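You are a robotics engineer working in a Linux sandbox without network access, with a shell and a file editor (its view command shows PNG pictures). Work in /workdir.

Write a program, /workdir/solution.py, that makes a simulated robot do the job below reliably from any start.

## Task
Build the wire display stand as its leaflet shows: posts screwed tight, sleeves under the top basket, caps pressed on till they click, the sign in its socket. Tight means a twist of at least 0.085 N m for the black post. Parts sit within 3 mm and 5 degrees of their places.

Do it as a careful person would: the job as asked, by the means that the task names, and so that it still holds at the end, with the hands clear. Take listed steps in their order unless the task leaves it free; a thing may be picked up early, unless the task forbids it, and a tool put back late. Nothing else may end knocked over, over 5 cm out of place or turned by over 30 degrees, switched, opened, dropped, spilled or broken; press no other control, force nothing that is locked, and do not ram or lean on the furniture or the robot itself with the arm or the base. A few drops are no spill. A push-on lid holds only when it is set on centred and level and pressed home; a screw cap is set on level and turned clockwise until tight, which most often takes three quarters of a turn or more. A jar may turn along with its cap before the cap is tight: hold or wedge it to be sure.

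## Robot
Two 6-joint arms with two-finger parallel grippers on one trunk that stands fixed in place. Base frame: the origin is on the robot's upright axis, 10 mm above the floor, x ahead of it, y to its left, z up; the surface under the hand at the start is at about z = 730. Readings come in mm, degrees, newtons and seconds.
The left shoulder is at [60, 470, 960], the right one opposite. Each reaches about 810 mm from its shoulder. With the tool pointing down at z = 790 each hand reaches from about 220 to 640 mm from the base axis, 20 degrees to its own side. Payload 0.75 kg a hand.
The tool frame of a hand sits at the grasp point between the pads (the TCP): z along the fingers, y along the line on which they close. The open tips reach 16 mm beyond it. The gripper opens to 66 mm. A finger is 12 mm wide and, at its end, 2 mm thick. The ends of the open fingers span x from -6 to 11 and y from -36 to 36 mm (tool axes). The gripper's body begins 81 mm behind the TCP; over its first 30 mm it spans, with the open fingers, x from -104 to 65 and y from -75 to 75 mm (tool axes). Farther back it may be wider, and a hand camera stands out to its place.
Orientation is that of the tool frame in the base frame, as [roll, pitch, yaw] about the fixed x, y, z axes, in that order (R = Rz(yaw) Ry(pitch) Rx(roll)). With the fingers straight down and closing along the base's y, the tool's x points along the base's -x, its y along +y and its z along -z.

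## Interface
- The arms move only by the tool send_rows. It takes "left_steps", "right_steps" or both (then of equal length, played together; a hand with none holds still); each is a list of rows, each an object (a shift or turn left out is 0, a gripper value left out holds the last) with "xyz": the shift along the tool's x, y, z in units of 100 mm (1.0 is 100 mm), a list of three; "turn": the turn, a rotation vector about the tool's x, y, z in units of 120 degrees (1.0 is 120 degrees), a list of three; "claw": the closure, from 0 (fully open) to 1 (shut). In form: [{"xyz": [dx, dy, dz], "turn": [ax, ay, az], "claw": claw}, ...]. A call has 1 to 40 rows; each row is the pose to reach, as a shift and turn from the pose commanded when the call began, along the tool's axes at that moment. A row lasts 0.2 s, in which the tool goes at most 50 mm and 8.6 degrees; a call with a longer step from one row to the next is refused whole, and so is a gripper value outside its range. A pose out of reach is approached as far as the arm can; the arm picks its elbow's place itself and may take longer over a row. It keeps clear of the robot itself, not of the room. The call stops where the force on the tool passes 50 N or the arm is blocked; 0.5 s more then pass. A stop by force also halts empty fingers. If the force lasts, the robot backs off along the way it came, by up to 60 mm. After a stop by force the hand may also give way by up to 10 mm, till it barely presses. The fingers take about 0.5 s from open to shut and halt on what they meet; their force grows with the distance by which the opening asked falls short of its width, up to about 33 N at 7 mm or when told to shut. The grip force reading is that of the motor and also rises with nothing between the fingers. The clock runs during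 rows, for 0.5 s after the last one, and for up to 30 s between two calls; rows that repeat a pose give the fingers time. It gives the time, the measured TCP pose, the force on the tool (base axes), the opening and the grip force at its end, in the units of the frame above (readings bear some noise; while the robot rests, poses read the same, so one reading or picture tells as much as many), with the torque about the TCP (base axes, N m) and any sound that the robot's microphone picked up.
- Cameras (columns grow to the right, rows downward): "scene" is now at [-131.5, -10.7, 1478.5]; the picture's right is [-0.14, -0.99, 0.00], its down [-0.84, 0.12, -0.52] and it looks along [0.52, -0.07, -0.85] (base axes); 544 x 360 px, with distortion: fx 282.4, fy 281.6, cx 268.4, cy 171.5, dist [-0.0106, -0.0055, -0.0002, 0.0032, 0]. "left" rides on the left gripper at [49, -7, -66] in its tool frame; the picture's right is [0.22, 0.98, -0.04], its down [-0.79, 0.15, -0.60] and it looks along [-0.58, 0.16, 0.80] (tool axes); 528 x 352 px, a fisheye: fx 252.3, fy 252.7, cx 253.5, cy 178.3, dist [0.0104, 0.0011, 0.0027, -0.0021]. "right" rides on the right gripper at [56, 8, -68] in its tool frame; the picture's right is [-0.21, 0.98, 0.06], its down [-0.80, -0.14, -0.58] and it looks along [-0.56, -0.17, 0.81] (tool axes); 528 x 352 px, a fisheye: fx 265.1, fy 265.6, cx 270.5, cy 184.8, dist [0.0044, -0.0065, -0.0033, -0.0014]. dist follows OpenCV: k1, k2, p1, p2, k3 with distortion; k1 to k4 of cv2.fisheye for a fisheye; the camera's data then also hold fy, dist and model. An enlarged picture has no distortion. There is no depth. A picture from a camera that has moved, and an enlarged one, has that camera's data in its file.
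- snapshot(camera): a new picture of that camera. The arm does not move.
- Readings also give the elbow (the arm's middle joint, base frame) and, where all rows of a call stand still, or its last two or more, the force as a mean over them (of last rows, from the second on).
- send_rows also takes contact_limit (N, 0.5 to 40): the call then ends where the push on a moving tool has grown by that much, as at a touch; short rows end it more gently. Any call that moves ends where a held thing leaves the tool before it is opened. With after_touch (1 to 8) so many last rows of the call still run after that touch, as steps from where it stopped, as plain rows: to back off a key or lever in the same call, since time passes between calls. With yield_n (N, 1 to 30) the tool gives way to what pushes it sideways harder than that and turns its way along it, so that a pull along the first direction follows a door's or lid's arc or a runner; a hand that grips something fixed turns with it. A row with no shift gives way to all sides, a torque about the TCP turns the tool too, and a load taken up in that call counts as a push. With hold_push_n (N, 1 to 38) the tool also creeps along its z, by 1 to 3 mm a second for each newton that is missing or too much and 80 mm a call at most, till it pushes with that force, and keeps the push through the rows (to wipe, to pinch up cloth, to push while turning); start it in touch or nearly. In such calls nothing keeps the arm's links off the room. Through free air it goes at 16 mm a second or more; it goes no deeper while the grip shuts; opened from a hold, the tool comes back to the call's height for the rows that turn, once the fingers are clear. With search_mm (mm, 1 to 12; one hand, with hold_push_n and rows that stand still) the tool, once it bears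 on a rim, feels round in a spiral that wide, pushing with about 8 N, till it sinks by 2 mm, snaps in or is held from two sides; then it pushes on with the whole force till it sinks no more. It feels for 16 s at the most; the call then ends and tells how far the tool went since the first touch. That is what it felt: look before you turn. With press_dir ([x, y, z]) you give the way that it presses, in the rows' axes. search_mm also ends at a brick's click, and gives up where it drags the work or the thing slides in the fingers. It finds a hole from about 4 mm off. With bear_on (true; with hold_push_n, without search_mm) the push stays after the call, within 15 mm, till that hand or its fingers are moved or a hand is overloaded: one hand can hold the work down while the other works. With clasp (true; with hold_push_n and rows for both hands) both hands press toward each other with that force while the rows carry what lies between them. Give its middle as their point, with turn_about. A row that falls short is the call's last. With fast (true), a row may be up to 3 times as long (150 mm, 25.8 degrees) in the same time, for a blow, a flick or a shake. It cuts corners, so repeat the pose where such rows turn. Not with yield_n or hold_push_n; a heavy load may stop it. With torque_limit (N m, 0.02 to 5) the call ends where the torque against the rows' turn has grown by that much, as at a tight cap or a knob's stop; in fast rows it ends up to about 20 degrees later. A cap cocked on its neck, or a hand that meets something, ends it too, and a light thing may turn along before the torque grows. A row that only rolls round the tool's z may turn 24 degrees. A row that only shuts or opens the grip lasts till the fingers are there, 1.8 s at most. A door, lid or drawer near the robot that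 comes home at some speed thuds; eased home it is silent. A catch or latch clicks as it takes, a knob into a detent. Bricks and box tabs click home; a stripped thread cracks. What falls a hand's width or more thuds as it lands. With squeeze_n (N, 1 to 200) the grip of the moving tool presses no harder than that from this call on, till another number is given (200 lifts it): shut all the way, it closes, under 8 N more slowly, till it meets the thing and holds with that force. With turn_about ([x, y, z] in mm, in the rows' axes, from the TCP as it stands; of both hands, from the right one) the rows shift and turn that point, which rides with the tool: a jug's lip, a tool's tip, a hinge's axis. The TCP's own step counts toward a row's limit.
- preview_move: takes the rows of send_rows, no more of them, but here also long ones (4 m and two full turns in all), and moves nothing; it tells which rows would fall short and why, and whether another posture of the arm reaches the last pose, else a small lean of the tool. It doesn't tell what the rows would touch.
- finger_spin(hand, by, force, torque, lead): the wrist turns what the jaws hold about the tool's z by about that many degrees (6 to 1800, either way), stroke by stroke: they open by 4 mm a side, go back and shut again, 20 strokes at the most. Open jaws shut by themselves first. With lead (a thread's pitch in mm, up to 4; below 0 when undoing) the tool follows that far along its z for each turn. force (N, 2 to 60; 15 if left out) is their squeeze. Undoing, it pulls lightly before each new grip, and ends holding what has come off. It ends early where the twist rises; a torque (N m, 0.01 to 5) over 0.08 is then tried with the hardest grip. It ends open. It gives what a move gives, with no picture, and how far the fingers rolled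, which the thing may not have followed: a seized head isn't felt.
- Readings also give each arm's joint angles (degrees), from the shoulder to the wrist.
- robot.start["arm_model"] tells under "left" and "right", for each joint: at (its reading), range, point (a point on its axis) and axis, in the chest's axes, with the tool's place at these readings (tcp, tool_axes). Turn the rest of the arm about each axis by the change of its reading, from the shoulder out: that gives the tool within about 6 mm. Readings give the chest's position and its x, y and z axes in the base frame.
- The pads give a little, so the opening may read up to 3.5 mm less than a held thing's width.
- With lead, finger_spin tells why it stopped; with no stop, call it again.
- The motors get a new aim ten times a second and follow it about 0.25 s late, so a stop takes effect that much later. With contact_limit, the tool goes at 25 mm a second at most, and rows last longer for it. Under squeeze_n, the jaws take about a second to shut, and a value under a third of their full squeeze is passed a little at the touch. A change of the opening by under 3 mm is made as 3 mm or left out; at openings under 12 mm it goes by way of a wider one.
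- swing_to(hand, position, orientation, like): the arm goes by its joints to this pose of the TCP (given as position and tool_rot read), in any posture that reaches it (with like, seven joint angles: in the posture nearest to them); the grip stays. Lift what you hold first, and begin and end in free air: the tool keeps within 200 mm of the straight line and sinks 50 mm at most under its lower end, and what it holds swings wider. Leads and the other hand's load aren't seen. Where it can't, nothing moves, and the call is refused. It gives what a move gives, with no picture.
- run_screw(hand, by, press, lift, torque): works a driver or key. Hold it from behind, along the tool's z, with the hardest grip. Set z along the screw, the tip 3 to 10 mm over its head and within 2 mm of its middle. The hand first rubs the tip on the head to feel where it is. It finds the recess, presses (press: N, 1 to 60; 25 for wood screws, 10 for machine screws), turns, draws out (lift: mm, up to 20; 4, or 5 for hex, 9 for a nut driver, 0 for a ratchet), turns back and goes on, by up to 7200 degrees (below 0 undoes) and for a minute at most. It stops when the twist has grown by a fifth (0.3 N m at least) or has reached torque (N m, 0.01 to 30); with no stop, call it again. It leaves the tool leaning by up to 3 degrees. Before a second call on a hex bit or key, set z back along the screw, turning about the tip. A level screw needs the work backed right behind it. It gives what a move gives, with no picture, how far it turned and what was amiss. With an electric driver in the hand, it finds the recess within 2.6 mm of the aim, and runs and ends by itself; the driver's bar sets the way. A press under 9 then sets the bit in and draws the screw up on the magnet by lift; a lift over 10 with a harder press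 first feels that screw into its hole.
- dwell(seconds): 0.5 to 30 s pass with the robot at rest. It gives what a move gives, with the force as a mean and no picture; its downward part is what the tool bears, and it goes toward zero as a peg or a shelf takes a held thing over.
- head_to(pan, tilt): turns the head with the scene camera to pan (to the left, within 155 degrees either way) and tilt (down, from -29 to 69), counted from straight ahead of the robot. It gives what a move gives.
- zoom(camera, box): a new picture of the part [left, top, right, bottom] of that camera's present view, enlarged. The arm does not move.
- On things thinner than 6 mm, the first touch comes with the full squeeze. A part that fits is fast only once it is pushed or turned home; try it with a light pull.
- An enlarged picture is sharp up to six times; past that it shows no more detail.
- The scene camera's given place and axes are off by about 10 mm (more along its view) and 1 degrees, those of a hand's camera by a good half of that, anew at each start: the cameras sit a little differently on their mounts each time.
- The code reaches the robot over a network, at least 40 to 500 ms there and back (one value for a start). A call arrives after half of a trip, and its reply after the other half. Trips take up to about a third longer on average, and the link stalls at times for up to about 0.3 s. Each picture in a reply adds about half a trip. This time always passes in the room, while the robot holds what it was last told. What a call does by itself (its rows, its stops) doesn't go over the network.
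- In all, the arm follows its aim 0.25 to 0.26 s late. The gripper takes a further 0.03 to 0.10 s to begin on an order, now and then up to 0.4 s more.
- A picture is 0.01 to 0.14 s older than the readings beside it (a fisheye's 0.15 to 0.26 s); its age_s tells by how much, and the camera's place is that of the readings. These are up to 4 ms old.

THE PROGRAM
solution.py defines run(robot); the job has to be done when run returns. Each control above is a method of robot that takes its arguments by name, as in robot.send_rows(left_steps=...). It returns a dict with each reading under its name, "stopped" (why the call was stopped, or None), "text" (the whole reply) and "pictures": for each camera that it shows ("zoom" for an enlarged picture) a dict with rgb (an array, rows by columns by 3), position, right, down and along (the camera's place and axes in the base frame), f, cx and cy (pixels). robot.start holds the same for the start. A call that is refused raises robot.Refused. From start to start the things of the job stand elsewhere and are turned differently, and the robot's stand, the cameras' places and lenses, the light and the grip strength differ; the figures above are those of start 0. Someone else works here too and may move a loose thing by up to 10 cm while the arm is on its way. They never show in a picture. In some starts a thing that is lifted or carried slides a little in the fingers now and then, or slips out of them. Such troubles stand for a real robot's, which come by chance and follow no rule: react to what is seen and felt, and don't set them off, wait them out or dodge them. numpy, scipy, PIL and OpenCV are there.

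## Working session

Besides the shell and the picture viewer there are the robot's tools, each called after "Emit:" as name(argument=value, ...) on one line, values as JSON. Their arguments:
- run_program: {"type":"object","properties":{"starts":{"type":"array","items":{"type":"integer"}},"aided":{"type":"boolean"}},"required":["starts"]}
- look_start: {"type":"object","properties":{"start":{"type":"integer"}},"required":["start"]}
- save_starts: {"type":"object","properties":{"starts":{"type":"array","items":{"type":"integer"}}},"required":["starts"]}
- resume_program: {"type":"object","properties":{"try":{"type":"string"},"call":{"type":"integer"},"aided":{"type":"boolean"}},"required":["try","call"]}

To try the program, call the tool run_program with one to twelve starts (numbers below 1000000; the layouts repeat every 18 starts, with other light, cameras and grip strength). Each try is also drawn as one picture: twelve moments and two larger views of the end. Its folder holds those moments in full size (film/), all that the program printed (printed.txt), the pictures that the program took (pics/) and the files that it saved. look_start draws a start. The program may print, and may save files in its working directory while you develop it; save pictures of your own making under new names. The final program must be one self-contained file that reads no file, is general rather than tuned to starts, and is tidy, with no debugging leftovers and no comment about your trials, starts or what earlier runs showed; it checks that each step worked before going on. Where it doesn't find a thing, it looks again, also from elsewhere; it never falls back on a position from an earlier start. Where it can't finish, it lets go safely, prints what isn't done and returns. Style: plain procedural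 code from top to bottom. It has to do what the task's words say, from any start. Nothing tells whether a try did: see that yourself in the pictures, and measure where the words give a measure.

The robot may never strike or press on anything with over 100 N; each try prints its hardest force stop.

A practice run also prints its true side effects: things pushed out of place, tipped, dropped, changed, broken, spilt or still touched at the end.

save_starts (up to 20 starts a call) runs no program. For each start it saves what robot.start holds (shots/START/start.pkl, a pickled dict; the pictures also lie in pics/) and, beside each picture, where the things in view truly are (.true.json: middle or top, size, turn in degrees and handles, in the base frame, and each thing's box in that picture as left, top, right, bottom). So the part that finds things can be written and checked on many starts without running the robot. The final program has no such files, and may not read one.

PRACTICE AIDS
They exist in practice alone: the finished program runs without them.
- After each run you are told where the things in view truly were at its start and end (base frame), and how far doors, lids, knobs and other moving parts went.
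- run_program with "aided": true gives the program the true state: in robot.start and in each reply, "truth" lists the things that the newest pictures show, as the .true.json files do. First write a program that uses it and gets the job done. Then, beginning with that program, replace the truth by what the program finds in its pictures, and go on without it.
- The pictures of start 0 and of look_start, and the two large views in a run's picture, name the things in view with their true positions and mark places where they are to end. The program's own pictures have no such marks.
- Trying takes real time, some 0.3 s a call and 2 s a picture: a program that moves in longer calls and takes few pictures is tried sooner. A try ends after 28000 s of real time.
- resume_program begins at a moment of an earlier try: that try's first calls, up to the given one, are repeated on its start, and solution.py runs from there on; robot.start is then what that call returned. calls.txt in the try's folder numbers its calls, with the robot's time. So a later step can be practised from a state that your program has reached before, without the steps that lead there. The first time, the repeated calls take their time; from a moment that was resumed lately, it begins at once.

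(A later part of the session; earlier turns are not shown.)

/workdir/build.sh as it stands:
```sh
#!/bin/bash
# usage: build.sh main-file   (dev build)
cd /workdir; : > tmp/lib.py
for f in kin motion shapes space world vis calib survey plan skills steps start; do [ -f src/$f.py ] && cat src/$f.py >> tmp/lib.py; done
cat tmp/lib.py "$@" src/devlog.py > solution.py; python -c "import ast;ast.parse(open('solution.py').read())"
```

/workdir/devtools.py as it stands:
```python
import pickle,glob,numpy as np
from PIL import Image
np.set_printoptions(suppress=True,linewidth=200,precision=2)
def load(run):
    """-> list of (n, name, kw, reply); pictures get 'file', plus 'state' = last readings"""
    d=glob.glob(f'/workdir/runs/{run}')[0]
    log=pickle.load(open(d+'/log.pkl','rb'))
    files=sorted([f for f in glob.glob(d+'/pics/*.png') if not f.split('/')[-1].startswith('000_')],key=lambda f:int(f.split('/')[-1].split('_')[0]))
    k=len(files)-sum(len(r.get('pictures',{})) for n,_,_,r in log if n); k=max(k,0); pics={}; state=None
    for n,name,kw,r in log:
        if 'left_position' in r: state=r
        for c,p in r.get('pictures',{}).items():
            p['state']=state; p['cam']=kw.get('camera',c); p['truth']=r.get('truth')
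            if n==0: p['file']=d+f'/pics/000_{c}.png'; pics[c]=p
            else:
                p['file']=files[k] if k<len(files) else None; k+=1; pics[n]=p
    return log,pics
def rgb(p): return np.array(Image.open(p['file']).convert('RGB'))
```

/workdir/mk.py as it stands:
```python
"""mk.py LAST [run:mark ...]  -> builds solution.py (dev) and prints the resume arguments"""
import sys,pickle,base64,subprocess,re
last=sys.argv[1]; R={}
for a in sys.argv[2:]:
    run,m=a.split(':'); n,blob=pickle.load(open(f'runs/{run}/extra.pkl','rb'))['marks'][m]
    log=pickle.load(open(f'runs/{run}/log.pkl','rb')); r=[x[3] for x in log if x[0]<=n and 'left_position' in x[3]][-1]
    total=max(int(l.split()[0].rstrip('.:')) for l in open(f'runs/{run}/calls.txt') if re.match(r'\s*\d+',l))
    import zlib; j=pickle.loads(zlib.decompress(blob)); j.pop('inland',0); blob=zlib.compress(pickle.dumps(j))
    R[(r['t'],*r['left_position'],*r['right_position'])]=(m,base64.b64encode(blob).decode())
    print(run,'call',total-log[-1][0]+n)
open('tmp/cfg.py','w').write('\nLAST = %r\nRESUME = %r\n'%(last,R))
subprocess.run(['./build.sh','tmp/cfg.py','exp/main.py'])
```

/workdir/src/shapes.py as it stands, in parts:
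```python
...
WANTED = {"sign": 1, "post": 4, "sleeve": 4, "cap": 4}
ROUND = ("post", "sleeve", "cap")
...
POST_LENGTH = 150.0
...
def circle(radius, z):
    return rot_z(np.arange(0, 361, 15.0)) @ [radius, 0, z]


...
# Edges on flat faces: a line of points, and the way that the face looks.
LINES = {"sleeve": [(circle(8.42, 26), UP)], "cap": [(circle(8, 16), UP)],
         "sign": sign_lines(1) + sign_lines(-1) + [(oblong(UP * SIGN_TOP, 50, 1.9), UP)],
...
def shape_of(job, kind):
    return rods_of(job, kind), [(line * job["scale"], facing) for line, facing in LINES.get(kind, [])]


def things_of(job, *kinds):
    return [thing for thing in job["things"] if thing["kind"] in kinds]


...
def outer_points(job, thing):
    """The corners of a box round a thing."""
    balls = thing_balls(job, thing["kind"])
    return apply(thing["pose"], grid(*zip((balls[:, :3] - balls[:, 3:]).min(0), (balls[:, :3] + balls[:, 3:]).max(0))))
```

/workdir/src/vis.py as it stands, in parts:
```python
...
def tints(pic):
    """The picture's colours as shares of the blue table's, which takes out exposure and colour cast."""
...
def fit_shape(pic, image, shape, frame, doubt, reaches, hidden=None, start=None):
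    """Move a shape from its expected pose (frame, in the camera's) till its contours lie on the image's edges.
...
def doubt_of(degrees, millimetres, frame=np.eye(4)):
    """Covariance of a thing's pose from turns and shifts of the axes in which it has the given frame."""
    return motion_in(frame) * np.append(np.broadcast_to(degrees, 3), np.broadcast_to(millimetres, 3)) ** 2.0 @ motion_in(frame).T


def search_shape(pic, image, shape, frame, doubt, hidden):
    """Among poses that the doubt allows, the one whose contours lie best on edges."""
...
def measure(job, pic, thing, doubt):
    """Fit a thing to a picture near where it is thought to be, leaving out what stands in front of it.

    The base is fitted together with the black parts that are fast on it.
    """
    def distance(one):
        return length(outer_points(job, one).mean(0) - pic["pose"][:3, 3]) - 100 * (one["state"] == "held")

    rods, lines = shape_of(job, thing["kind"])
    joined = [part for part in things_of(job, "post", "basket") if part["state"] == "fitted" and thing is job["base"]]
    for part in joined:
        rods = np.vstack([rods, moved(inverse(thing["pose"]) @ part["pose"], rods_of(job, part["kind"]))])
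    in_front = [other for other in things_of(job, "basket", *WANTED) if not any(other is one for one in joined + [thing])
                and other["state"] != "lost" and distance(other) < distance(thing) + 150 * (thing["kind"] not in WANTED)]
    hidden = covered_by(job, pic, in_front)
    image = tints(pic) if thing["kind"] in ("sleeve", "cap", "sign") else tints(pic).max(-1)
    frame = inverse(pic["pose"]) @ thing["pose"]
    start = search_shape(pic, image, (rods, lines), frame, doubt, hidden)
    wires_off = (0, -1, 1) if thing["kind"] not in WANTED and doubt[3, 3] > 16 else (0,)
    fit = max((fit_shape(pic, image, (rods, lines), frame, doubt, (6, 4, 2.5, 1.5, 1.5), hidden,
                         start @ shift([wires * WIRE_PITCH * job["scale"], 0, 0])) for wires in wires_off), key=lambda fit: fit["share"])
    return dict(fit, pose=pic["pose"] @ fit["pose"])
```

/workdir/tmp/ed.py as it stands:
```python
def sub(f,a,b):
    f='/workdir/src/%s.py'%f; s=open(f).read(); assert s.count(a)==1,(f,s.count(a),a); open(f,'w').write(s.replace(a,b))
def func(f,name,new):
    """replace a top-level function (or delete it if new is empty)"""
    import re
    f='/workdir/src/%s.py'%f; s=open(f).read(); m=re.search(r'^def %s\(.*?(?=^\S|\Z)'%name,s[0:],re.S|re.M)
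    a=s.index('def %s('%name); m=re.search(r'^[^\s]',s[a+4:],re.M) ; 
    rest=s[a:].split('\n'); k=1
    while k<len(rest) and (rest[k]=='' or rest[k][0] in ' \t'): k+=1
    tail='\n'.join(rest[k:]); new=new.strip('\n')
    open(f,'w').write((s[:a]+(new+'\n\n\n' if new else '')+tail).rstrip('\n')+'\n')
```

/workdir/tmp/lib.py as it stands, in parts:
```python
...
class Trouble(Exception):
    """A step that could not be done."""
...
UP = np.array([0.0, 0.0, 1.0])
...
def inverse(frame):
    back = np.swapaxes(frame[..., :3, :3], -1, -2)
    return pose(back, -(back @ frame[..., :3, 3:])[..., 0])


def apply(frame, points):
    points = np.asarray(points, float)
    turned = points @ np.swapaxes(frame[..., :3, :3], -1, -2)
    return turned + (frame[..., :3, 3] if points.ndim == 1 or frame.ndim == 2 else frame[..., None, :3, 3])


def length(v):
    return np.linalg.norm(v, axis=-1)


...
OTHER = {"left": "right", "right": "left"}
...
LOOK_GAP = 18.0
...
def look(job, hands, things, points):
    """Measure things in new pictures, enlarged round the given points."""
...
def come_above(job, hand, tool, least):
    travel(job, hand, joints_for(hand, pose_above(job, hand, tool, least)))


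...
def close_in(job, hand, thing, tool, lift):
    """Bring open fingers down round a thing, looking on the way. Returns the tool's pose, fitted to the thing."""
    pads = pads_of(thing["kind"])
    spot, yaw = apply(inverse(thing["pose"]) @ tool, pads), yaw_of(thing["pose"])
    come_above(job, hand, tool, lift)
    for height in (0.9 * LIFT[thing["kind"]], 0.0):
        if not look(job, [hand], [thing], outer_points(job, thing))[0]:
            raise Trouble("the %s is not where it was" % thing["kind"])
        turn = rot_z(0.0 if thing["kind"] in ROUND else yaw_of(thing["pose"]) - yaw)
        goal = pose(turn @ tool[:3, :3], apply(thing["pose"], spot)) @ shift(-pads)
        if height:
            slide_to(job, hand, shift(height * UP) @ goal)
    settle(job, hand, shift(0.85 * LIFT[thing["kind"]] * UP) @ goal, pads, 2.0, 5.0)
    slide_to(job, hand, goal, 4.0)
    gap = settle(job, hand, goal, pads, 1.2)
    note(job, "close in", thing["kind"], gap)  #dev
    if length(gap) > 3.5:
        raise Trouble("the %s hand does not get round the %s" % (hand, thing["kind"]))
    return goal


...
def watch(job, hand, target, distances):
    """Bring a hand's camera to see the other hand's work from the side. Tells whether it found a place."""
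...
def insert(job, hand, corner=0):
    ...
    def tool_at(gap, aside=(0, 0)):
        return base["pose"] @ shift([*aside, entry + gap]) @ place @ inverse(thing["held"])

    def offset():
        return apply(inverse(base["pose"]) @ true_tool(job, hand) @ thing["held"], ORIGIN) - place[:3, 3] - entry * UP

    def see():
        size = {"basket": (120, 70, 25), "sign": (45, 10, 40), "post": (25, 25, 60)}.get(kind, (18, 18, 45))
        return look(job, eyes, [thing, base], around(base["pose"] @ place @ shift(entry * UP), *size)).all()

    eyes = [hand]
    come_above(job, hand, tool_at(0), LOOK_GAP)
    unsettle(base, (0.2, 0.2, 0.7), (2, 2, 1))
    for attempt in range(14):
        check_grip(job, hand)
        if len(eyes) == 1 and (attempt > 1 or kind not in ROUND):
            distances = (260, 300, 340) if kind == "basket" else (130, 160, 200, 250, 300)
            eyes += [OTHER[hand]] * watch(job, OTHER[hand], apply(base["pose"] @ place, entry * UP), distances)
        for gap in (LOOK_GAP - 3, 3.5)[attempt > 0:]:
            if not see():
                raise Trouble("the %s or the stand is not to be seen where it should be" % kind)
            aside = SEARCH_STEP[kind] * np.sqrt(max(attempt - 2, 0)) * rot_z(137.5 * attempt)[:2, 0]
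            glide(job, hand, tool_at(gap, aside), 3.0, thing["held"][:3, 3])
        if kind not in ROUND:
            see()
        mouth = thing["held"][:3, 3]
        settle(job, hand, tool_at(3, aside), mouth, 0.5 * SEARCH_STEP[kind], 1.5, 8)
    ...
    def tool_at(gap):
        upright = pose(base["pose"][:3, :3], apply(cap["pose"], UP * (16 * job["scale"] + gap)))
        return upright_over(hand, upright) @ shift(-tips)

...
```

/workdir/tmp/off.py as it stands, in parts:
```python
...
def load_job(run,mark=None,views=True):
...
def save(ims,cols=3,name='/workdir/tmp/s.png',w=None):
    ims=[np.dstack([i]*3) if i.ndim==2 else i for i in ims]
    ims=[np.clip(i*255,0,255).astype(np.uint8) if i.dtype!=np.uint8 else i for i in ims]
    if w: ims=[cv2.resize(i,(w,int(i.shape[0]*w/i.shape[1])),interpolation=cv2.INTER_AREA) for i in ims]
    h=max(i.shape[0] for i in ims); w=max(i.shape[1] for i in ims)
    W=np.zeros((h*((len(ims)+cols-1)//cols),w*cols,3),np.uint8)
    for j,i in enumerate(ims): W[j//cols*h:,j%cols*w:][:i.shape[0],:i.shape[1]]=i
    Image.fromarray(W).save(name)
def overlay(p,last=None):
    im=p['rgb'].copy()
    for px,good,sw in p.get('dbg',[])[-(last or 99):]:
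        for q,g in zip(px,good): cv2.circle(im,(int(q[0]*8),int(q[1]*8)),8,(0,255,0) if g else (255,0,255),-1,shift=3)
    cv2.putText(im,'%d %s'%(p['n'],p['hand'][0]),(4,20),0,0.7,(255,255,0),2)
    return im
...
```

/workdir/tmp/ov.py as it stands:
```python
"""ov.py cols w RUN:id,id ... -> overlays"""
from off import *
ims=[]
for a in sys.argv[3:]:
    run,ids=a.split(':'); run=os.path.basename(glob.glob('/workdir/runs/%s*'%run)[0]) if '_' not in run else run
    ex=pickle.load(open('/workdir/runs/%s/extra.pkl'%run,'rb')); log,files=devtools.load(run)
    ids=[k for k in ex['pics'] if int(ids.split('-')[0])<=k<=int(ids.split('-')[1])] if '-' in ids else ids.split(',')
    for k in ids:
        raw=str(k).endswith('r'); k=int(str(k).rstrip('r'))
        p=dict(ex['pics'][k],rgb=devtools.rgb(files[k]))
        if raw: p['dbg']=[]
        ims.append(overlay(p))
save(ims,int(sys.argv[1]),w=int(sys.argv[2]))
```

View /workdir/tmp/s.png

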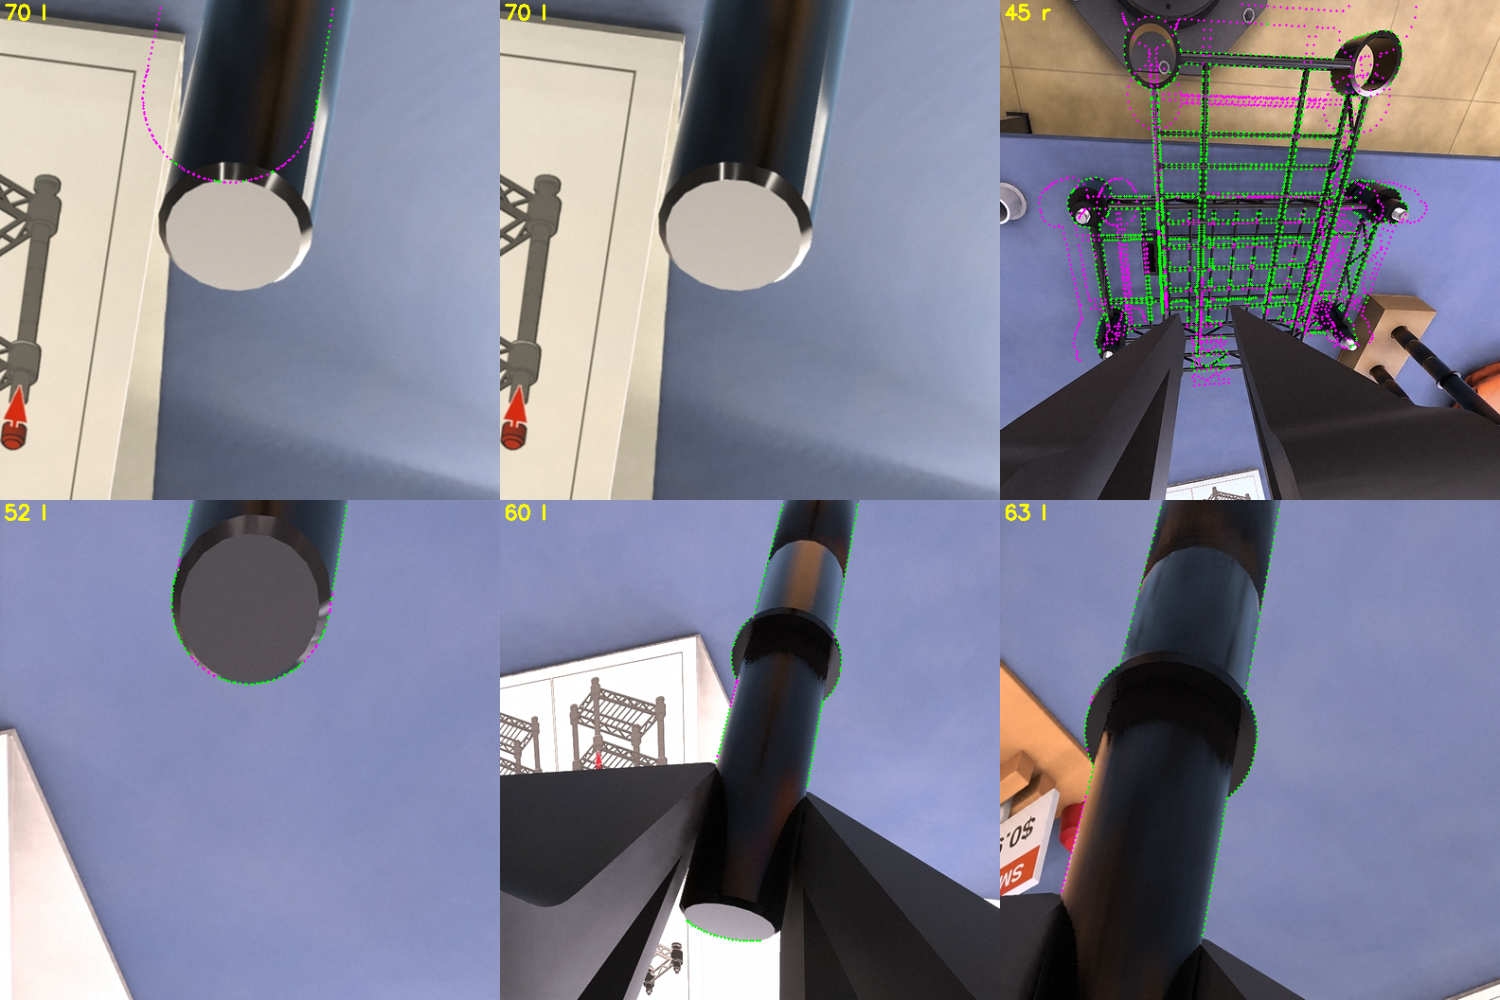

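```bash
cd /workdir/tmp; cat > u2.py <<'E'
from off import *
def fit(job,p,thing,doubt,mode):
    rods,lines=shape_of(job,'post')
    if mode: lines=[(circle(6.94,150)*job['scale'],UP)]
    image=tints(p) if mode else tints(p).max(-1)
    if mode==2: image=np.sqrt(image)*1.5
    frame=inverse(p['pose'])@thing['pose']; hidden=p['hidden']
    start=search_shape(p,image,(rods,lines),frame,doubt,hidden)
    f=fit_shape(p,image,(rods,lines),frame,doubt,(6,4,2.5,1.5,1.5),hidden,start)
    w=p['pose']@f['pose']; return f['share'],apply(w,UP*140)-apply(thing['pose'],UP*140),w[:3,3]-thing['pose'][:3,3],p['dbg'][-1][2]
ims=[]
for run,m,ids in (('028_start10','layout',(70,)),('029_start16','layout',(52,55)),('029_start16','has-post0',(60,63))):
    job=load_job(run,m,False)
    for k in ids:
        p=job['pic'](k); p['dbg']=[]
        t=job['left']['load']
        if t: t['pose']=p['tool']@t['held']; d=t['doubt']
        else: t=min(things_of(job,'post'),key=lambda t:length(t['pose'][:2,3]-p['tool'][:2,3])); d=doubt_of((2.5,2.5,1.5),(3,3,1.5))
        for mode in (0,1,2): print(k,mode,*fit(job,p,t,d,mode))
        ims.append(overlay(p,1))
save(ims,3,w=400)
E
python u2.py
```

```text
70 0 0.18230475 [-7.44  0.24 -0.61] [-1.43 -1.39 -0.47] -0.01616021336662799
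70 1 0.67849576 [4.59 2.81 0.54] [4.13 1.3  0.55] -0.0011742103734536519
70 2 0.6277704 [4.51 2.8  0.63] [4.26 1.2  0.64] 0.0052998401857354905
52 0 0.7757399 [2.15 1.49 0.06] [1.   1.38 0.06] -0.005386875606566397
52 1 0.792358 [2.03 1.51 0.18] [1.62 1.28 0.18] 0.02025574385709321
52 2 0.76908106 [2.07 1.5  0.11] [1.75 1.25 0.12] 0.0149821312722544
55 0 0.7863125 [ 2.12  1.54 -0.5 ] [ 1.96  1.64 -0.5 ] 0.07800208221754075
55 1 0.879012 [ 1.93  1.59 -0.35] [ 2.41  1.55 -0.35] 0.05176043287190755
55 2 0.87148744 [ 1.94  1.59 -0.37] [ 2.47  1.52 -0.37] 0.03913324020332604
60 0 0.9092492 [ 0.36 -0.03  0.71] [1.47 0.53 0.7 ] -0.07213955201901225
60 1 0.9615617 [-0.03  0.06  0.8 ] [2.03 0.4  0.79] -0.03487272147870064
60 2 0.9566509 [-0.12  0.07  0.81] [2.22 0.37 0.81] -0.061374235125278113
63 0 0.8546941 [0.02 0.04 0.76] [ 1.8  -0.81  0.74] 0.02980918281578336
63 1 0.9706606 [-0.06  0.11  0.74] [ 1.9  -0.91  0.73] 0.051847539724558536
63 2 0.9637839 [-0.09  0.12  0.71] [ 2.03 -1.03  0.7 ] 0.057925499426625955
```

View /workdir/tmp/s.png

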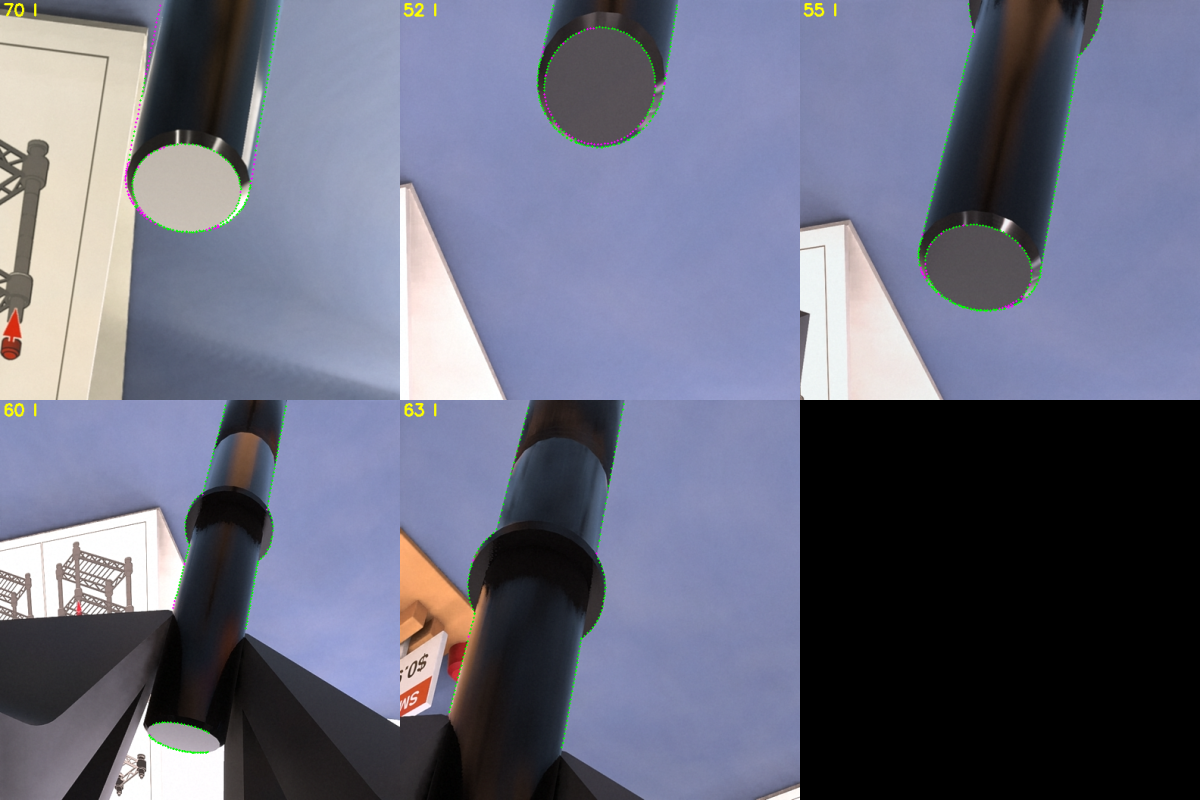

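```bash
cd /workdir/tmp; cat > e.py <<'E'
from ed import *
sub('vis','''image = tints(pic) if thing["kind"] in ("sleeve", "cap", "sign") else''','''image = tints(pic) if thing["kind"] in WANTED else''')
sub('shapes','''LINES = {"sleeve"''','''LINES = {"post": [(circle(6.94, POST_LENGTH), UP)], "sleeve"''')
sub('skills','''        if not look(job, [hand], [thing], outer_points(job, thing))[0]:
            raise Trouble("the %s is not where it was"''','''        if not look(job, [hand], [thing], outer_points(job, thing))[0] and not height:
            raise Trouble("the %s is not where it was"''')
sub('skills','''    eyes = [hand]
    come_above(job, hand, tool_at(0), LOOK_GAP)
''','''    come_above(job, hand, tool_at(0), LOOK_GAP)
    distances = (260, 300, 340) if kind == "basket" else (130, 160, 200, 250, 300)
    eyes = [hand] + [OTHER[hand]] * watch(job, OTHER[hand], apply(base["pose"] @ place, entry * UP), distances)
''')
sub('skills','''        if len(eyes) == 1 and (attempt > 1 or kind not in ROUND):
            distances = (260, 300, 340) if kind == "basket" else (130, 160, 200, 250, 300)
            eyes += [OTHER[hand]] * watch(job, OTHER[hand], apply(base["pose"] @ place, entry * UP), distances)
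''','')
E
python e.py; cd ..; python mk.py post3 029_start16:has-post0 028_start10:layout
```

```text
029_start16 call 190
028_start10 call 227
```

Emit:
resume_program(try="029_start16", call=190)

```text
start 16: the program ran to its end; ended at 538 s after 180 calls; force stops 0; side effects: none; picture: runs/030_start16/film.png
truly, at the start (base frame, mm): stand base middle [618.0, -111.0, 774.0], turned -110.0 degrees; top basket middle [450.0, -95.0, 754.0], turned -103.0 degrees; price sign middle [529.0, -288.0, 781.0], turned -90.0 degrees; tapered sleeve middle [337.0, -140.0, 755.0], turned 176.0 degrees; tapered sleeve middle [643.0, -355.0, 755.0], turned -76.0 degrees; tapered sleeve middle [605.0, -325.0, 755.0], turned -111.0 degrees; tapered sleeve middle [440.0, -371.0, 755.0], turned 42.0 degrees; black post middle [453.0, 198.0, 816.0], turned -25.0 degrees; post cap middle [479.0, -382.0, 750.0], turned -57.0 degrees; black post middle [503.0, 194.0, 816.0], turned -84.0 degrees; post cap middle [615.0, -264.0, 750.0], turned -34.0 degrees; black post middle [554.0, 190.0, 816.0], turned 34.0 degrees; post cap middle [562.0, -266.0, 752.0], turned -125.0 degrees; black post middle [605.0, 186.0, 816.0], turned 1.0 degrees; post cap middle [326.0, -264.0, 750.0], turned 157.0 degrees; desk lamp middle [495.0, -540.0, 1130.0], turned -137.0 degrees
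truly, at the end (base frame, mm): stand base middle [385.0, 19.0, 774.0], turned -93.0 degrees; top basket middle [355.0, 21.0, 793.0], turned 177.0 degrees; price sign middle [529.0, -288.0, 781.0], turned -90.0 degrees; tapered sleeve middle [337.0, -140.0, 755.0], turned 176.0 degrees; tapered sleeve middle [643.0, -355.0, 755.0], turned -76.0 degrees; tapered sleeve middle [605.0, -325.0, 755.0], turned -111.0 degrees; tapered sleeve middle [440.0, -371.0, 755.0], turned 42.0 degrees; black post middle [324.0, -80.0, 866.0], turned 147.0 degrees; post cap middle [479.0, -382.0, 750.0], turned -57.0 degrees; black post middle [503.0, 194.0, 816.0], turned -84.0 degrees; post cap middle [615.0, -264.0, 750.0], turned -34.0 degrees; black post middle [554.0, 190.0, 816.0], turned 34.0 degrees; black post middle [435.0, -86.0, 866.0], turned 168.0 degrees; post cap middle [326.0, -264.0, 750.0], turned 157.0 degrees; red tray middle [375.0, 398.0, 748.0], turned -69.0 degrees; price block middle [363.0, 546.0, 763.0], turned -72.0 degrees
truly, parts that move: desk lamp switch slides from 0 (shut) to 2 (open) mm: -0 at the start, -0 to -0 on the way, -0 at the end
real 302 s, cpu 7 s
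```

```bash
cd /workdir; tail -n 150 runs/030*/notes.txt
```

```text
2   fit 2 post 0.97 185 [ 0.14 -0.87  0.  ] [2.04 0.41 0.83]
10   fit 9 post 0.88 113 [-0.09 -0.2  -0.  ] [ 0.16 -0.16  0.11]
10   fit 9 base 0.00 0 [-0.  0.  0.] [-0. -0. -0.]
10   fit 10 post 0.60 29 [ 0.07 -0.   -0.02] [0.01 0.34 1.38]
10   fit 10 base 0.70 547 [0.04 0.06 0.05] [-0.5  -0.84 -0.02]
14   fit 13 post 0.93 133 [-0.02  0.01 -0.  ] [-0.   -0.06 -0.03]
14   fit 13 base 0.00 0 [-0. -0.  0.] [-0.  0. -0.]
14   fit 14 post 0.81 76 [0.02 0.33 0.04] [-1.04  0.02  0.78]
14   fit 14 base 0.72 543 [-0.02  0.05 -0.04] [-0.6   0.27  1.02]
24 probe post 0 [-0.17  1.46  4.05] [ 0.97  0.38 -5.09] [-8.1 11.5  0. ]
27   fit 26 post 0.89 124 [ 0.11 -0.28 -0.  ] [0.63 0.24 0.02]
27   fit 26 base 0.00 0 [ 0. -0.  0.] [-0.  0. -0.]
27   fit 27 post 0.80 95 [ 0.19  0.12 -0.  ] [-0.57  0.73  0.82]
27   fit 27 base 0.70 509 [-0.03  0.05  0.16] [-0.75 -0.19  0.93]
27 seen [ 0.85  0.28 -5.09]
32   fit 31 post 0.78 151 [-0.01  0.01 -0.01] [ 0.41 -0.26 -0.24]
32   fit 31 base 0.00 0 [0. 0. 0.] [-0.  0. -0.]
32   fit 32 post 0.75 89 [-0.15 -0.17  0.01] [-0.39  0.29  0.74]
32   fit 32 base 0.72 521 [-0.05  0.05  0.14] [-0.59 -0.36  0.81]
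32 placed post [1.03 3.37 0.37]
32 MARK on-post0
39   fit 39 base 0.80 359 [ 0.03  0.01 -0.06] [ 0.61  1.25 -0.15]
45 stroke 0 [ 0.37  0.32 -1.19] True 132.04 [-0.03] [ 1.86 -0.52 -1.54]
48   fit 48 base 0.82 601 [-0.14 -0.08 -0.02] [ 0.49 -1.26  0.16]
54 stroke 1 [0.39 0.55 1.58] True 131.89 [0.05] [ 0.16  0.63 -0.04]
57   fit 57 base 0.87 617 [-0.08 -0.08 -0.36] [ 0.92  0.48 -0.15]
60 stroke 2 [-0.31 -0.56 -0.69] True 131.12 [0.02] [ 0.36 -1.55 -4.14]
63   fit 63 base 0.89 698 [-0.03 -0.05  0.28] [1.1  1.66 0.43]
68 stroke 3 [0.62 0.1  0.5 ] True 132.32 [0.02] [-0.03  1.48  0.52]
71   fit 71 base 0.88 646 [-0.04 -0.06 -0.05] [ 1.2   0.97 -0.43]
75 stop stopped in row 26 (right hand): the torque grew by the amount asked; the commanded pose is now the measured one
80 stroke 4 [ 0.18 -0.23  1.42] False 38.31 [-0.13  0.23  0.15  0.1   0.11  0.09] [-0.48 -0.18  2.75]
85   fit 85 post 0.81 198 [ 0.11  0.05 -0.  ] [ 0.19 -0.51 -1.2 ]
85   fit 85 base 0.84 375 [-0.01  0.03 -0.34] [-0.1   0.07 -0.04]
85 screwed [ True  True] [0.65 0.18 0.15]
85 MARK post0
85 fetch post 3 left 0.54 20.00
92   fit 92 post 0.83 236 [-0.01 -0.12 -0.06] [1.07 0.94 0.27]
95   fit 95 post 0.73 252 [-0.01 -0.13 -0.03] [ 0.41  0.36 -0.42]
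96 close in post [ 0.06  0.28 -0.67]
97 grip left post 13.60 [0.31 0.   0.6 ]
98 MARK has-post3
100   fit 100 post 0.88 223 [-0.18 -0.62 -0.01] [ 1.48 -0.24  1.32]
108   fit 107 post 0.92 173 [-0.08 -0.09 -0.  ] [-0.02 -0.13  0.12]
108   fit 107 base 0.92 106 [ 0.    0.2  -0.08] [ 0.02 -0.45  0.01]
108   fit 108 post 0.74 29 [-0.01  0.07  0.04] [-0.52 -0.24  0.31]
108   fit 108 base 0.72 425 [0.01 0.13 0.13] [-1.29 -1.75  0.8 ]
112   fit 111 post 0.91 178 [-0.06 -0.09 -0.  ] [ 0.1  -0.09  0.06]
112   fit 111 base 0.93 116 [0.   0.05 0.01] [0.16 0.03 0.23]
112   fit 112 post 0.82 67 [-0.05  0.13  0.05] [-0.81 -0.32  0.  ]
112   fit 112 base 0.74 432 [-0.    0.04  0.16] [-1.08 -0.81  0.33]
121 probe post 0 [-0.12 -0.19  2.41] [ 1.33  1.02 -3.74] [-1.9  4.1  2.4]
124   fit 123 post 0.88 189 [ 0.03  0.03 -0.  ] [-0.16  0.13  0.17]
124   fit 123 base 0.93 117 [0.   0.06 0.02] [-0.33 -0.    0.08]
124   fit 124 post 0.79 84 [0.49 0.86 0.05] [-2.42  0.81  0.62]
124   fit 124 base 0.74 418 [0.   0.04 0.18] [-1.12 -1.01  0.16]
124 seen [ 1.08  0.4  -3.26]
129   fit 128 post 0.87 225 [ 0.19 -0.37 -0.06] [-0.05 -0.04 -2.16]
129   fit 128 base 0.94 88 [-0.    0.06  0.02] [ 0.47 -0.02  0.09]
129   fit 129 post 0.86 94 [-0.24 -0.51  0.04] [-1.04 -0.12 -1.19]
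129   fit 129 base 0.74 416 [-0.01  0.06  0.18] [-1.07 -1.39  0.47]
129 placed post [1.04 3.32 0.26]
129 MARK on-post3
136   fit 136 base 0.81 417 [-0.01  0.07  0.  ] [-0.78 -0.21  0.45]
142 stroke 0 [-0.57  0.29 -0.12] True 132.15 [0.02] [ 0.61 -1.33 -1.08]
145   fit 145 base 0.79 611 [-0.04 -0.   -0.31] [-0.47  0.06 -0.43]
150 stroke 1 [ 0.29 -0.33 -0.02] True 131.71 [0.03] [ 2.55 -0.64  0.83]
153   fit 153 base 0.80 592 [-0.1  -0.05 -0.73] [ 0.27 -1.77 -0.65]
157 stroke 2 [0.2 0.4 0.7] True 132.04 [0.04] [1.76 0.97 1.79]
160   fit 160 base 0.79 589 [-0.02 -0.   -0.35] [ 1.21 -1.47 -0.11]
163 stroke 3 [-0.64  0.13  1.64] True 131.82 [0.03] [0.11 1.04 1.98]
166   fit 166 base 0.77 561 [ 0.   -0.06  0.22] [ 1.77 -0.53 -0.18]
170 stop stopped in row 24 (right hand): the torque grew by the amount asked; the commanded pose is now the measured one
175 stroke 4 [ 0.48 -0.37  0.94] False 27.11 [-0.06  0.14  0.15  0.15  0.15  0.08] [ 2.75 -0.76  1.16]
180   fit 180 post 0.75 181 [ 0.26  0.47 -0.  ] [-0.88 -3.05 -0.62]
180   fit 180 base 0.83 480 [-0.1   0.15 -2.02] [ 1.71 -0.05  1.19]
180 screwed [ True  True] [3.13 0.06 0.42]
180 MARK post3
```

```bash
cd /workdir; python mk.py sleeve3 030_start16:post3
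```

```text
030_start16 call 370
```

Emit:
resume_program(try="030_start16", call=370)

```text
start 16: the program ran to its end; ended at 970 s after 292 calls; force stops 0; side effects: none; picture: runs/031_start16/film.png
truly, at the start (base frame, mm): stand base middle [618.0, -111.0, 774.0], turned -110.0 degrees; top basket middle [450.0, -95.0, 754.0], turned -103.0 degrees; price sign middle [529.0, -288.0, 781.0], turned -90.0 degrees; tapered sleeve middle [337.0, -140.0, 755.0], turned 176.0 degrees; tapered sleeve middle [643.0, -355.0, 755.0], turned -76.0 degrees; tapered sleeve middle [605.0, -325.0, 755.0], turned -111.0 degrees; tapered sleeve middle [440.0, -371.0, 755.0], turned 42.0 degrees; black post middle [453.0, 198.0, 816.0], turned -25.0 degrees; post cap middle [479.0, -382.0, 750.0], turned -57.0 degrees; black post middle [503.0, 194.0, 816.0], turned -84.0 degrees; post cap middle [615.0, -264.0, 750.0], turned -34.0 degrees; black post middle [554.0, 190.0, 816.0], turned 34.0 degrees; post cap middle [562.0, -266.0, 752.0], turned -125.0 degrees; black post middle [605.0, 186.0, 816.0], turned 1.0 degrees; post cap middle [326.0, -264.0, 750.0], turned 157.0 degrees; desk lamp middle [495.0, -540.0, 1130.0], turned -137.0 degrees
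truly, at the end (base frame, mm): stand base middle [389.0, 21.0, 774.0], turned -94.0 degrees; top basket middle [358.0, 24.0, 793.0], turned 177.0 degrees; price sign middle [529.0, -288.0, 781.0], turned -90.0 degrees; tapered sleeve middle [337.0, -140.0, 755.0], turned 176.0 degrees; tapered sleeve middle [327.0, -77.0, 899.0], turned -75.0 degrees; tapered sleeve middle [438.0, -84.0, 899.0], turned -35.0 degrees; tapered sleeve middle [440.0, -371.0, 755.0], turned 42.0 degrees; black post middle [327.0, -77.0, 866.0], turned 146.0 degrees; post cap middle [479.0, -382.0, 750.0], turned -57.0 degrees; black post middle [340.0, 127.0, 866.0], turned 117.0 degrees; post cap middle [615.0, -264.0, 750.0], turned -34.0 degrees; black post middle [451.0, 120.0, 866.0], turned -149.0 degrees; black post middle [438.0, -84.0, 866.0], turned 168.0 degrees; post cap middle [326.0, -264.0, 750.0], turned 157.0 degrees; cork parts board middle [454.0, -288.0, 751.0], turned -90.0 degrees; post holder middle [529.0, 192.0, 757.0], turned -95.0 degrees
real 490 s, cpu 22 s
```

```bash
cd /workdir; awk '/MARK post2/{f=1} f||!/  fit/' runs/031*/notes.txt
```

```text
0 fetch post 1 left 0.22 8.00
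11 close in post [-0.35 -1.1  -0.54]
12 grip left post 13.60 [ 0.13 -0.    0.53]
13 MARK has-post1
33 probe post 0 [-0.25 -0.05  2.42] [-0.21 -0.06 -4.64] [-2.5  2.6  1.2]
36 seen [ 0.2   0.02 -4.64]
41 placed post [0.91 3.94 0.23]
41 MARK on-post1
55 stroke 0 [ 0.78 -0.37  1.44] True -131.56 [0.06] [ 2.47 -1.7   1.95]
64 stroke 1 [0.18 0.56 0.14] True -132.15 [0.02] [ 1.55 -0.01  0.96]
70 stroke 2 [0.28 0.81 1.05] True -131.89 [0.02] [0.99 0.23 1.55]
77 stroke 3 [0.05 0.5  0.85] True -132.18 [0.02] [ 0.9  -0.05  1.2 ]
83 stop stopped in row 26 (left hand): the torque grew by the amount asked; the commanded pose is now the measured one
88 stroke 4 [-0.44 -0.17  1.22] False -37.96 [-0.04  0.18  0.09  0.15  0.16  0.13] [ 0.68 -0.68  1.57]
93 screwed [ True  True] [1.25 0.58 0.27]
93 MARK post1
93 fetch post 2 left 0.25 8.00
101 close in post [-0.51 -0.55  0.55]
102 grip left post 13.60 [-0.17 -0.   -0.53]
103 MARK has-post2
129 probe post 0 [0.16 0.19 2.64] [-0.12  0.19 -4.99] [-2.4  3.3  3. ]
132 seen [ 0.03  0.15 -4.94]
137 placed post [0.56 3.43 0.16]
137 MARK on-post2
152 stroke 0 [ 0.12 -0.27 -0.89] True -131.96 [0.05] [-0.72 -0.09 -1.81]
159 stroke 1 [ 0.44  0.54 -1.96] True -132.07 [0.] [-1.02 -0.2  -0.96]
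166 stroke 2 [-0.19  0.03 -1.41] True -132.59 [0.01] [-0.51 -0.51 -1.5 ]
172 stroke 3 [-0.6   0.67 -1.58] True -131.78 [0.04] [-0.11  0.54 -1.55]
178 stop stopped in row 24 (left hand): the torque grew by the amount asked; the commanded pose is now the measured one
183 stroke 4 [-0.7   0.54 -1.37] False -27.88 [-0.11  0.08  0.09  0.08  0.13  0.14] [-0.77 -0.02 -0.91]
190 stop stopped in row 3 (left hand): the torque grew by the amount asked; the commanded pose is now the measured one
194 stroke 5 [ 0.38 -0.82 -0.67] False 124.84 [-0.07  0.11  0.17  0.18  0.18] [-0.85 -0.02 -0.64]
199 screwed [ True  True] [0.53 0.79 0.05]
199 MARK post2
199 fetch sleeve 0 right 0.47 4.00
206   fit 206 sleeve 0.99 251 [-0.54 -0.1   0.  ] [ 1.84 -2.37 -1.64]
209   fit 209 sleeve 0.99 269 [ 0.17  0.22 -0.  ] [ 0.23 -0.27 -1.87]
210 close in sleeve [ 0.73 -0.26  0.33]
211 grip right sleeve 18.90 [-0.79  0.   -0.27]
212 MARK has-sleeve0
214   fit 214 sleeve 1.00 160 [0.19 0.07 0.03] [ 0.83 -0.38  0.56]
221   fit 220 sleeve 1.00 81 [ 0.04 -0.01  0.  ] [0.05 0.01 0.02]
221   fit 220 base 0.84 360 [-0.12 -0.15 -0.07] [-0.1  -0.2  -0.61]
221   fit 221 sleeve 0.28 15 [ 0.23  0.05 -0.04] [ 0.67  0.45 -2.39]
221   fit 221 base 0.77 119 [-0.1   0.05 -0.03] [ 0.24 -0.19 -0.93]
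225   fit 224 sleeve 0.99 109 [ 0.04  0.01 -0.01] [0.02 0.   0.  ]
225   fit 224 base 0.80 312 [-0.07 -0.04  0.01] [-0.06 -0.37 -0.26]
225   fit 225 sleeve 1.00 49 [ 0.06 -0.    0.01] [ 0.08 -0.03  0.09]
225   fit 225 base 0.77 120 [-0.01 -0.01 -0.01] [ 0.39 -0.02 -0.47]
229 probe sleeve 0 [0.42 0.11 2.61] [-0.82  1.   -1.97] [-4.6 -5.7  3.3]
233   fit 232 sleeve 0.99 103 [0.08 0.05 0.01] [ 0.02  0.   -0.03]
233   fit 232 base 0.78 305 [ 0.01 -0.07 -0.03] [ 0.18  0.49 -0.33]
233   fit 233 sleeve 1.00 48 [ 0.08  0.03 -0.02] [-0.07  0.3   0.01]
233   fit 233 base 0.73 94 [ 0.03 -0.01  0.  ] [ 0.44  0.24 -0.26]
237 probe sleeve 1 [0.06 0.08 3.9 ] [-0.08 -0.19 -7.33] [-4.3 -2.4  1.5]
240   fit 239 sleeve 0.97 76 [ 0.02 -0.02 -0.01] [ 0.03 -0.01  0.01]
240   fit 239 base 0.72 286 [-0.05 -0.01  0.  ] [-0.21 -0.33 -0.17]
240   fit 240 sleeve 0.95 43 [ 0.01 -0.05 -0.01] [-0.12  0.08  0.28]
240   fit 240 base 0.87 82 [ 0.   -0.01 -0.02] [ 0.37 -0.13 -0.21]
240 seen [ 0.17 -0.2  -8.02]
241 down [  0.09   0.44 -48.31] [2.4 2.5 9.3]
244   fit 243 sleeve 0.53 36 [ 0.06  0.1  -0.  ] [ 0.   -0.    0.01]
244   fit 243 base 0.78 254 [0.01 0.02 0.04] [-0.17  0.37 -0.24]
244   fit 244 sleeve 1.00 38 [0.06 0.06 0.01] [-0.15 -0.07  0.19]
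244   fit 244 base 0.86 30 [ 0.05 -0.03  0.04] [0.38 0.68 0.01]
249   fit 248 sleeve 0.67 81 [0.2  0.13 0.03] [-0.59 -0.31  0.59]
249   fit 248 base 0.82 344 [ 0.02 -0.03  0.08] [0.61 0.28 0.07]
249   fit 249 sleeve 0.78 102 [ 0.25 -0.01  0.01] [-0.06  0.17  0.35]
249   fit 249 base 0.70 66 [ 0.07  0.01 -0.04] [ 0.69  0.32 -0.24]
249 placed sleeve [0.76 0.22 0.01]
249 MARK on-sleeve0
249 MARK sleeve0
249 fetch sleeve 3 right 0.72 4.00
255   fit 255 sleeve 0.93 231 [-0.07 -0.13 -0.01] [ 2.19 -1.75 -1.59]
258   fit 258 sleeve 0.93 251 [-0.19  0.2   0.01] [ 0.08  0.39 -1.56]
262 close in sleeve [-0.37  0.58  0.67]
263 grip right sleeve 18.90 [-0.3   0.   -0.65]
264 MARK has-sleeve3
266   fit 266 sleeve 0.98 156 [-0.05 -0.15  0.  ] [0.36 0.56 0.01]
274   fit 273 sleeve 1.00 115 [-0.03  0.04  0.01] [ 0.03  0.06 -0.03]
274   fit 273 base 0.77 535 [-0.09  0.05 -0.05] [-0.17 -1.02  0.34]
274   fit 274 sleeve 0.93 53 [0.06 0.04 0.02] [ 0.25  0.58 -0.99]
274   fit 274 base 0.72 111 [0.11 0.11 0.01] [ 0.08  0.11 -0.45]
278   fit 277 sleeve 0.99 111 [ 0.01 -0.02  0.  ] [-0.02 -0.02  0.07]
278   fit 277 base 0.76 421 [-0.01  0.04  0.01] [-0.68  0.37  0.15]
278   fit 278 sleeve 1.00 51 [ 0.03 -0.03 -0.02] [-0.29  0.25 -0.23]
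278   fit 278 base 0.70 108 [0.14 0.09 0.02] [-0.34  0.89 -0.35]
280 probe sleeve 0 [-0.   -0.01  2.06] [ 0.84 -0.52 -6.43] [-3.3 -5.6  0.2]
283   fit 282 sleeve 0.98 81 [ 0.02 -0.01 -0.01] [0.01 0.01 0.06]
283   fit 282 base 0.77 337 [-0.04 -0.03  0.04] [ 0.16 -0.34 -0.19]
283   fit 283 sleeve 0.91 44 [ 0.04 -0.02  0.  ] [-0.02  0.31 -0.21]
283   fit 283 base 0.81 78 [ 0.07  0.05 -0.02] [-0.    0.16 -0.26]
283 seen [ 0.71 -0.37 -6.36]
284 down [  0.4   -0.38 -48.92] [0.6 0.8 3.6]
287   fit 286 sleeve 0.57 41 [ 0.02 -0.02  0.  ] [-0.02  0.03  0.01]
287   fit 286 base 0.71 231 [-0.03 -0.03  0.01] [-0.02 -0.23 -0.46]
287   fit 287 sleeve 1.00 41 [ 0.03 -0.07  0.01] [0.15 0.09 0.44]
287   fit 287 base 0.62 18 [ 0.02 -0.    0.01] [0.06 0.27 0.05]
292   fit 291 sleeve 0.70 84 [ 0.35 -0.1  -0.  ] [-0.   -0.15  1.03]
292   fit 291 base 0.80 648 [ 0.03  0.04 -0.03] [0.04 0.27 0.28]
292   fit 292 sleeve 0.73 98 [ 0.3  -0.3   0.01] [0.27 0.38 0.62]
292   fit 292 base 0.58 53 [0.16 0.07 0.04] [-0.13  0.83 -0.12]
292 placed sleeve [0.5  0.18 0.04]
292 MARK on-sleeve3
292 MARK sleeve3
```

```bash
cd /workdir; python mk.py cap0 031_start16:sleeve3
```

```text
031_start16 call 662
```

Emit:
resume_program(try="031_start16", call=662)

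```text
start 16: the program ran to its end; ended at 1185 s after 174 calls; force stops 0; side effects: rack cap is still touched; picture: runs/032_start16/film.png
truly, at the start (base frame, mm): stand base middle [618.0, -111.0, 774.0], turned -110.0 degrees; top basket middle [450.0, -95.0, 754.0], turned -103.0 degrees; price sign middle [529.0, -288.0, 781.0], turned -90.0 degrees; tapered sleeve middle [337.0, -140.0, 755.0], turned 176.0 degrees; tapered sleeve middle [643.0, -355.0, 755.0], turned -76.0 degrees; tapered sleeve middle [605.0, -325.0, 755.0], turned -111.0 degrees; tapered sleeve middle [440.0, -371.0, 755.0], turned 42.0 degrees; black post middle [453.0, 198.0, 816.0], turned -25.0 degrees; post cap middle [479.0, -382.0, 750.0], turned -57.0 degrees; black post middle [503.0, 194.0, 816.0], turned -84.0 degrees; post cap middle [615.0, -264.0, 750.0], turned -34.0 degrees; black post middle [554.0, 190.0, 816.0], turned 34.0 degrees; post cap middle [562.0, -266.0, 752.0], turned -125.0 degrees; black post middle [605.0, 186.0, 816.0], turned 1.0 degrees; post cap middle [326.0, -264.0, 750.0], turned 157.0 degrees; desk lamp middle [495.0, -540.0, 1130.0], turned -137.0 degrees
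truly, at the end (base frame, mm): stand base middle [390.0, 23.0, 774.0], turned -94.0 degrees; top basket middle [392.0, 26.0, 923.0], turned -94.0 degrees; price sign middle [529.0, -288.0, 781.0], turned -90.0 degrees; tapered sleeve middle [452.0, 121.0, 899.0], turned -178.0 degrees; tapered sleeve middle [328.0, -76.0, 899.0], turned -75.0 degrees; tapered sleeve middle [439.0, -83.0, 900.0], turned -35.0 degrees; tapered sleeve middle [341.0, 129.0, 899.0], turned -162.0 degrees; black post middle [328.0, -76.0, 866.0], turned 146.0 degrees; post cap middle [479.0, -382.0, 750.0], turned -57.0 degrees; black post middle [341.0, 128.0, 866.0], turned 118.0 degrees; post cap middle [615.0, -264.0, 750.0], turned -34.0 degrees; black post middle [452.0, 121.0, 866.0], turned -149.0 degrees; post cap middle [562.0, -266.0, 752.0], turned -125.0 degrees; black post middle [439.0, -83.0, 866.0], turned 168.0 degrees; post cap middle [436.0, -82.0, 994.0], turned 163.0 degrees; post holder middle [529.0, 192.0, 757.0], turned -95.0 degrees
<run_path>.Trouble: the cap or the stand is not to be seen where it should be
real 235 s, cpu 13 s
```

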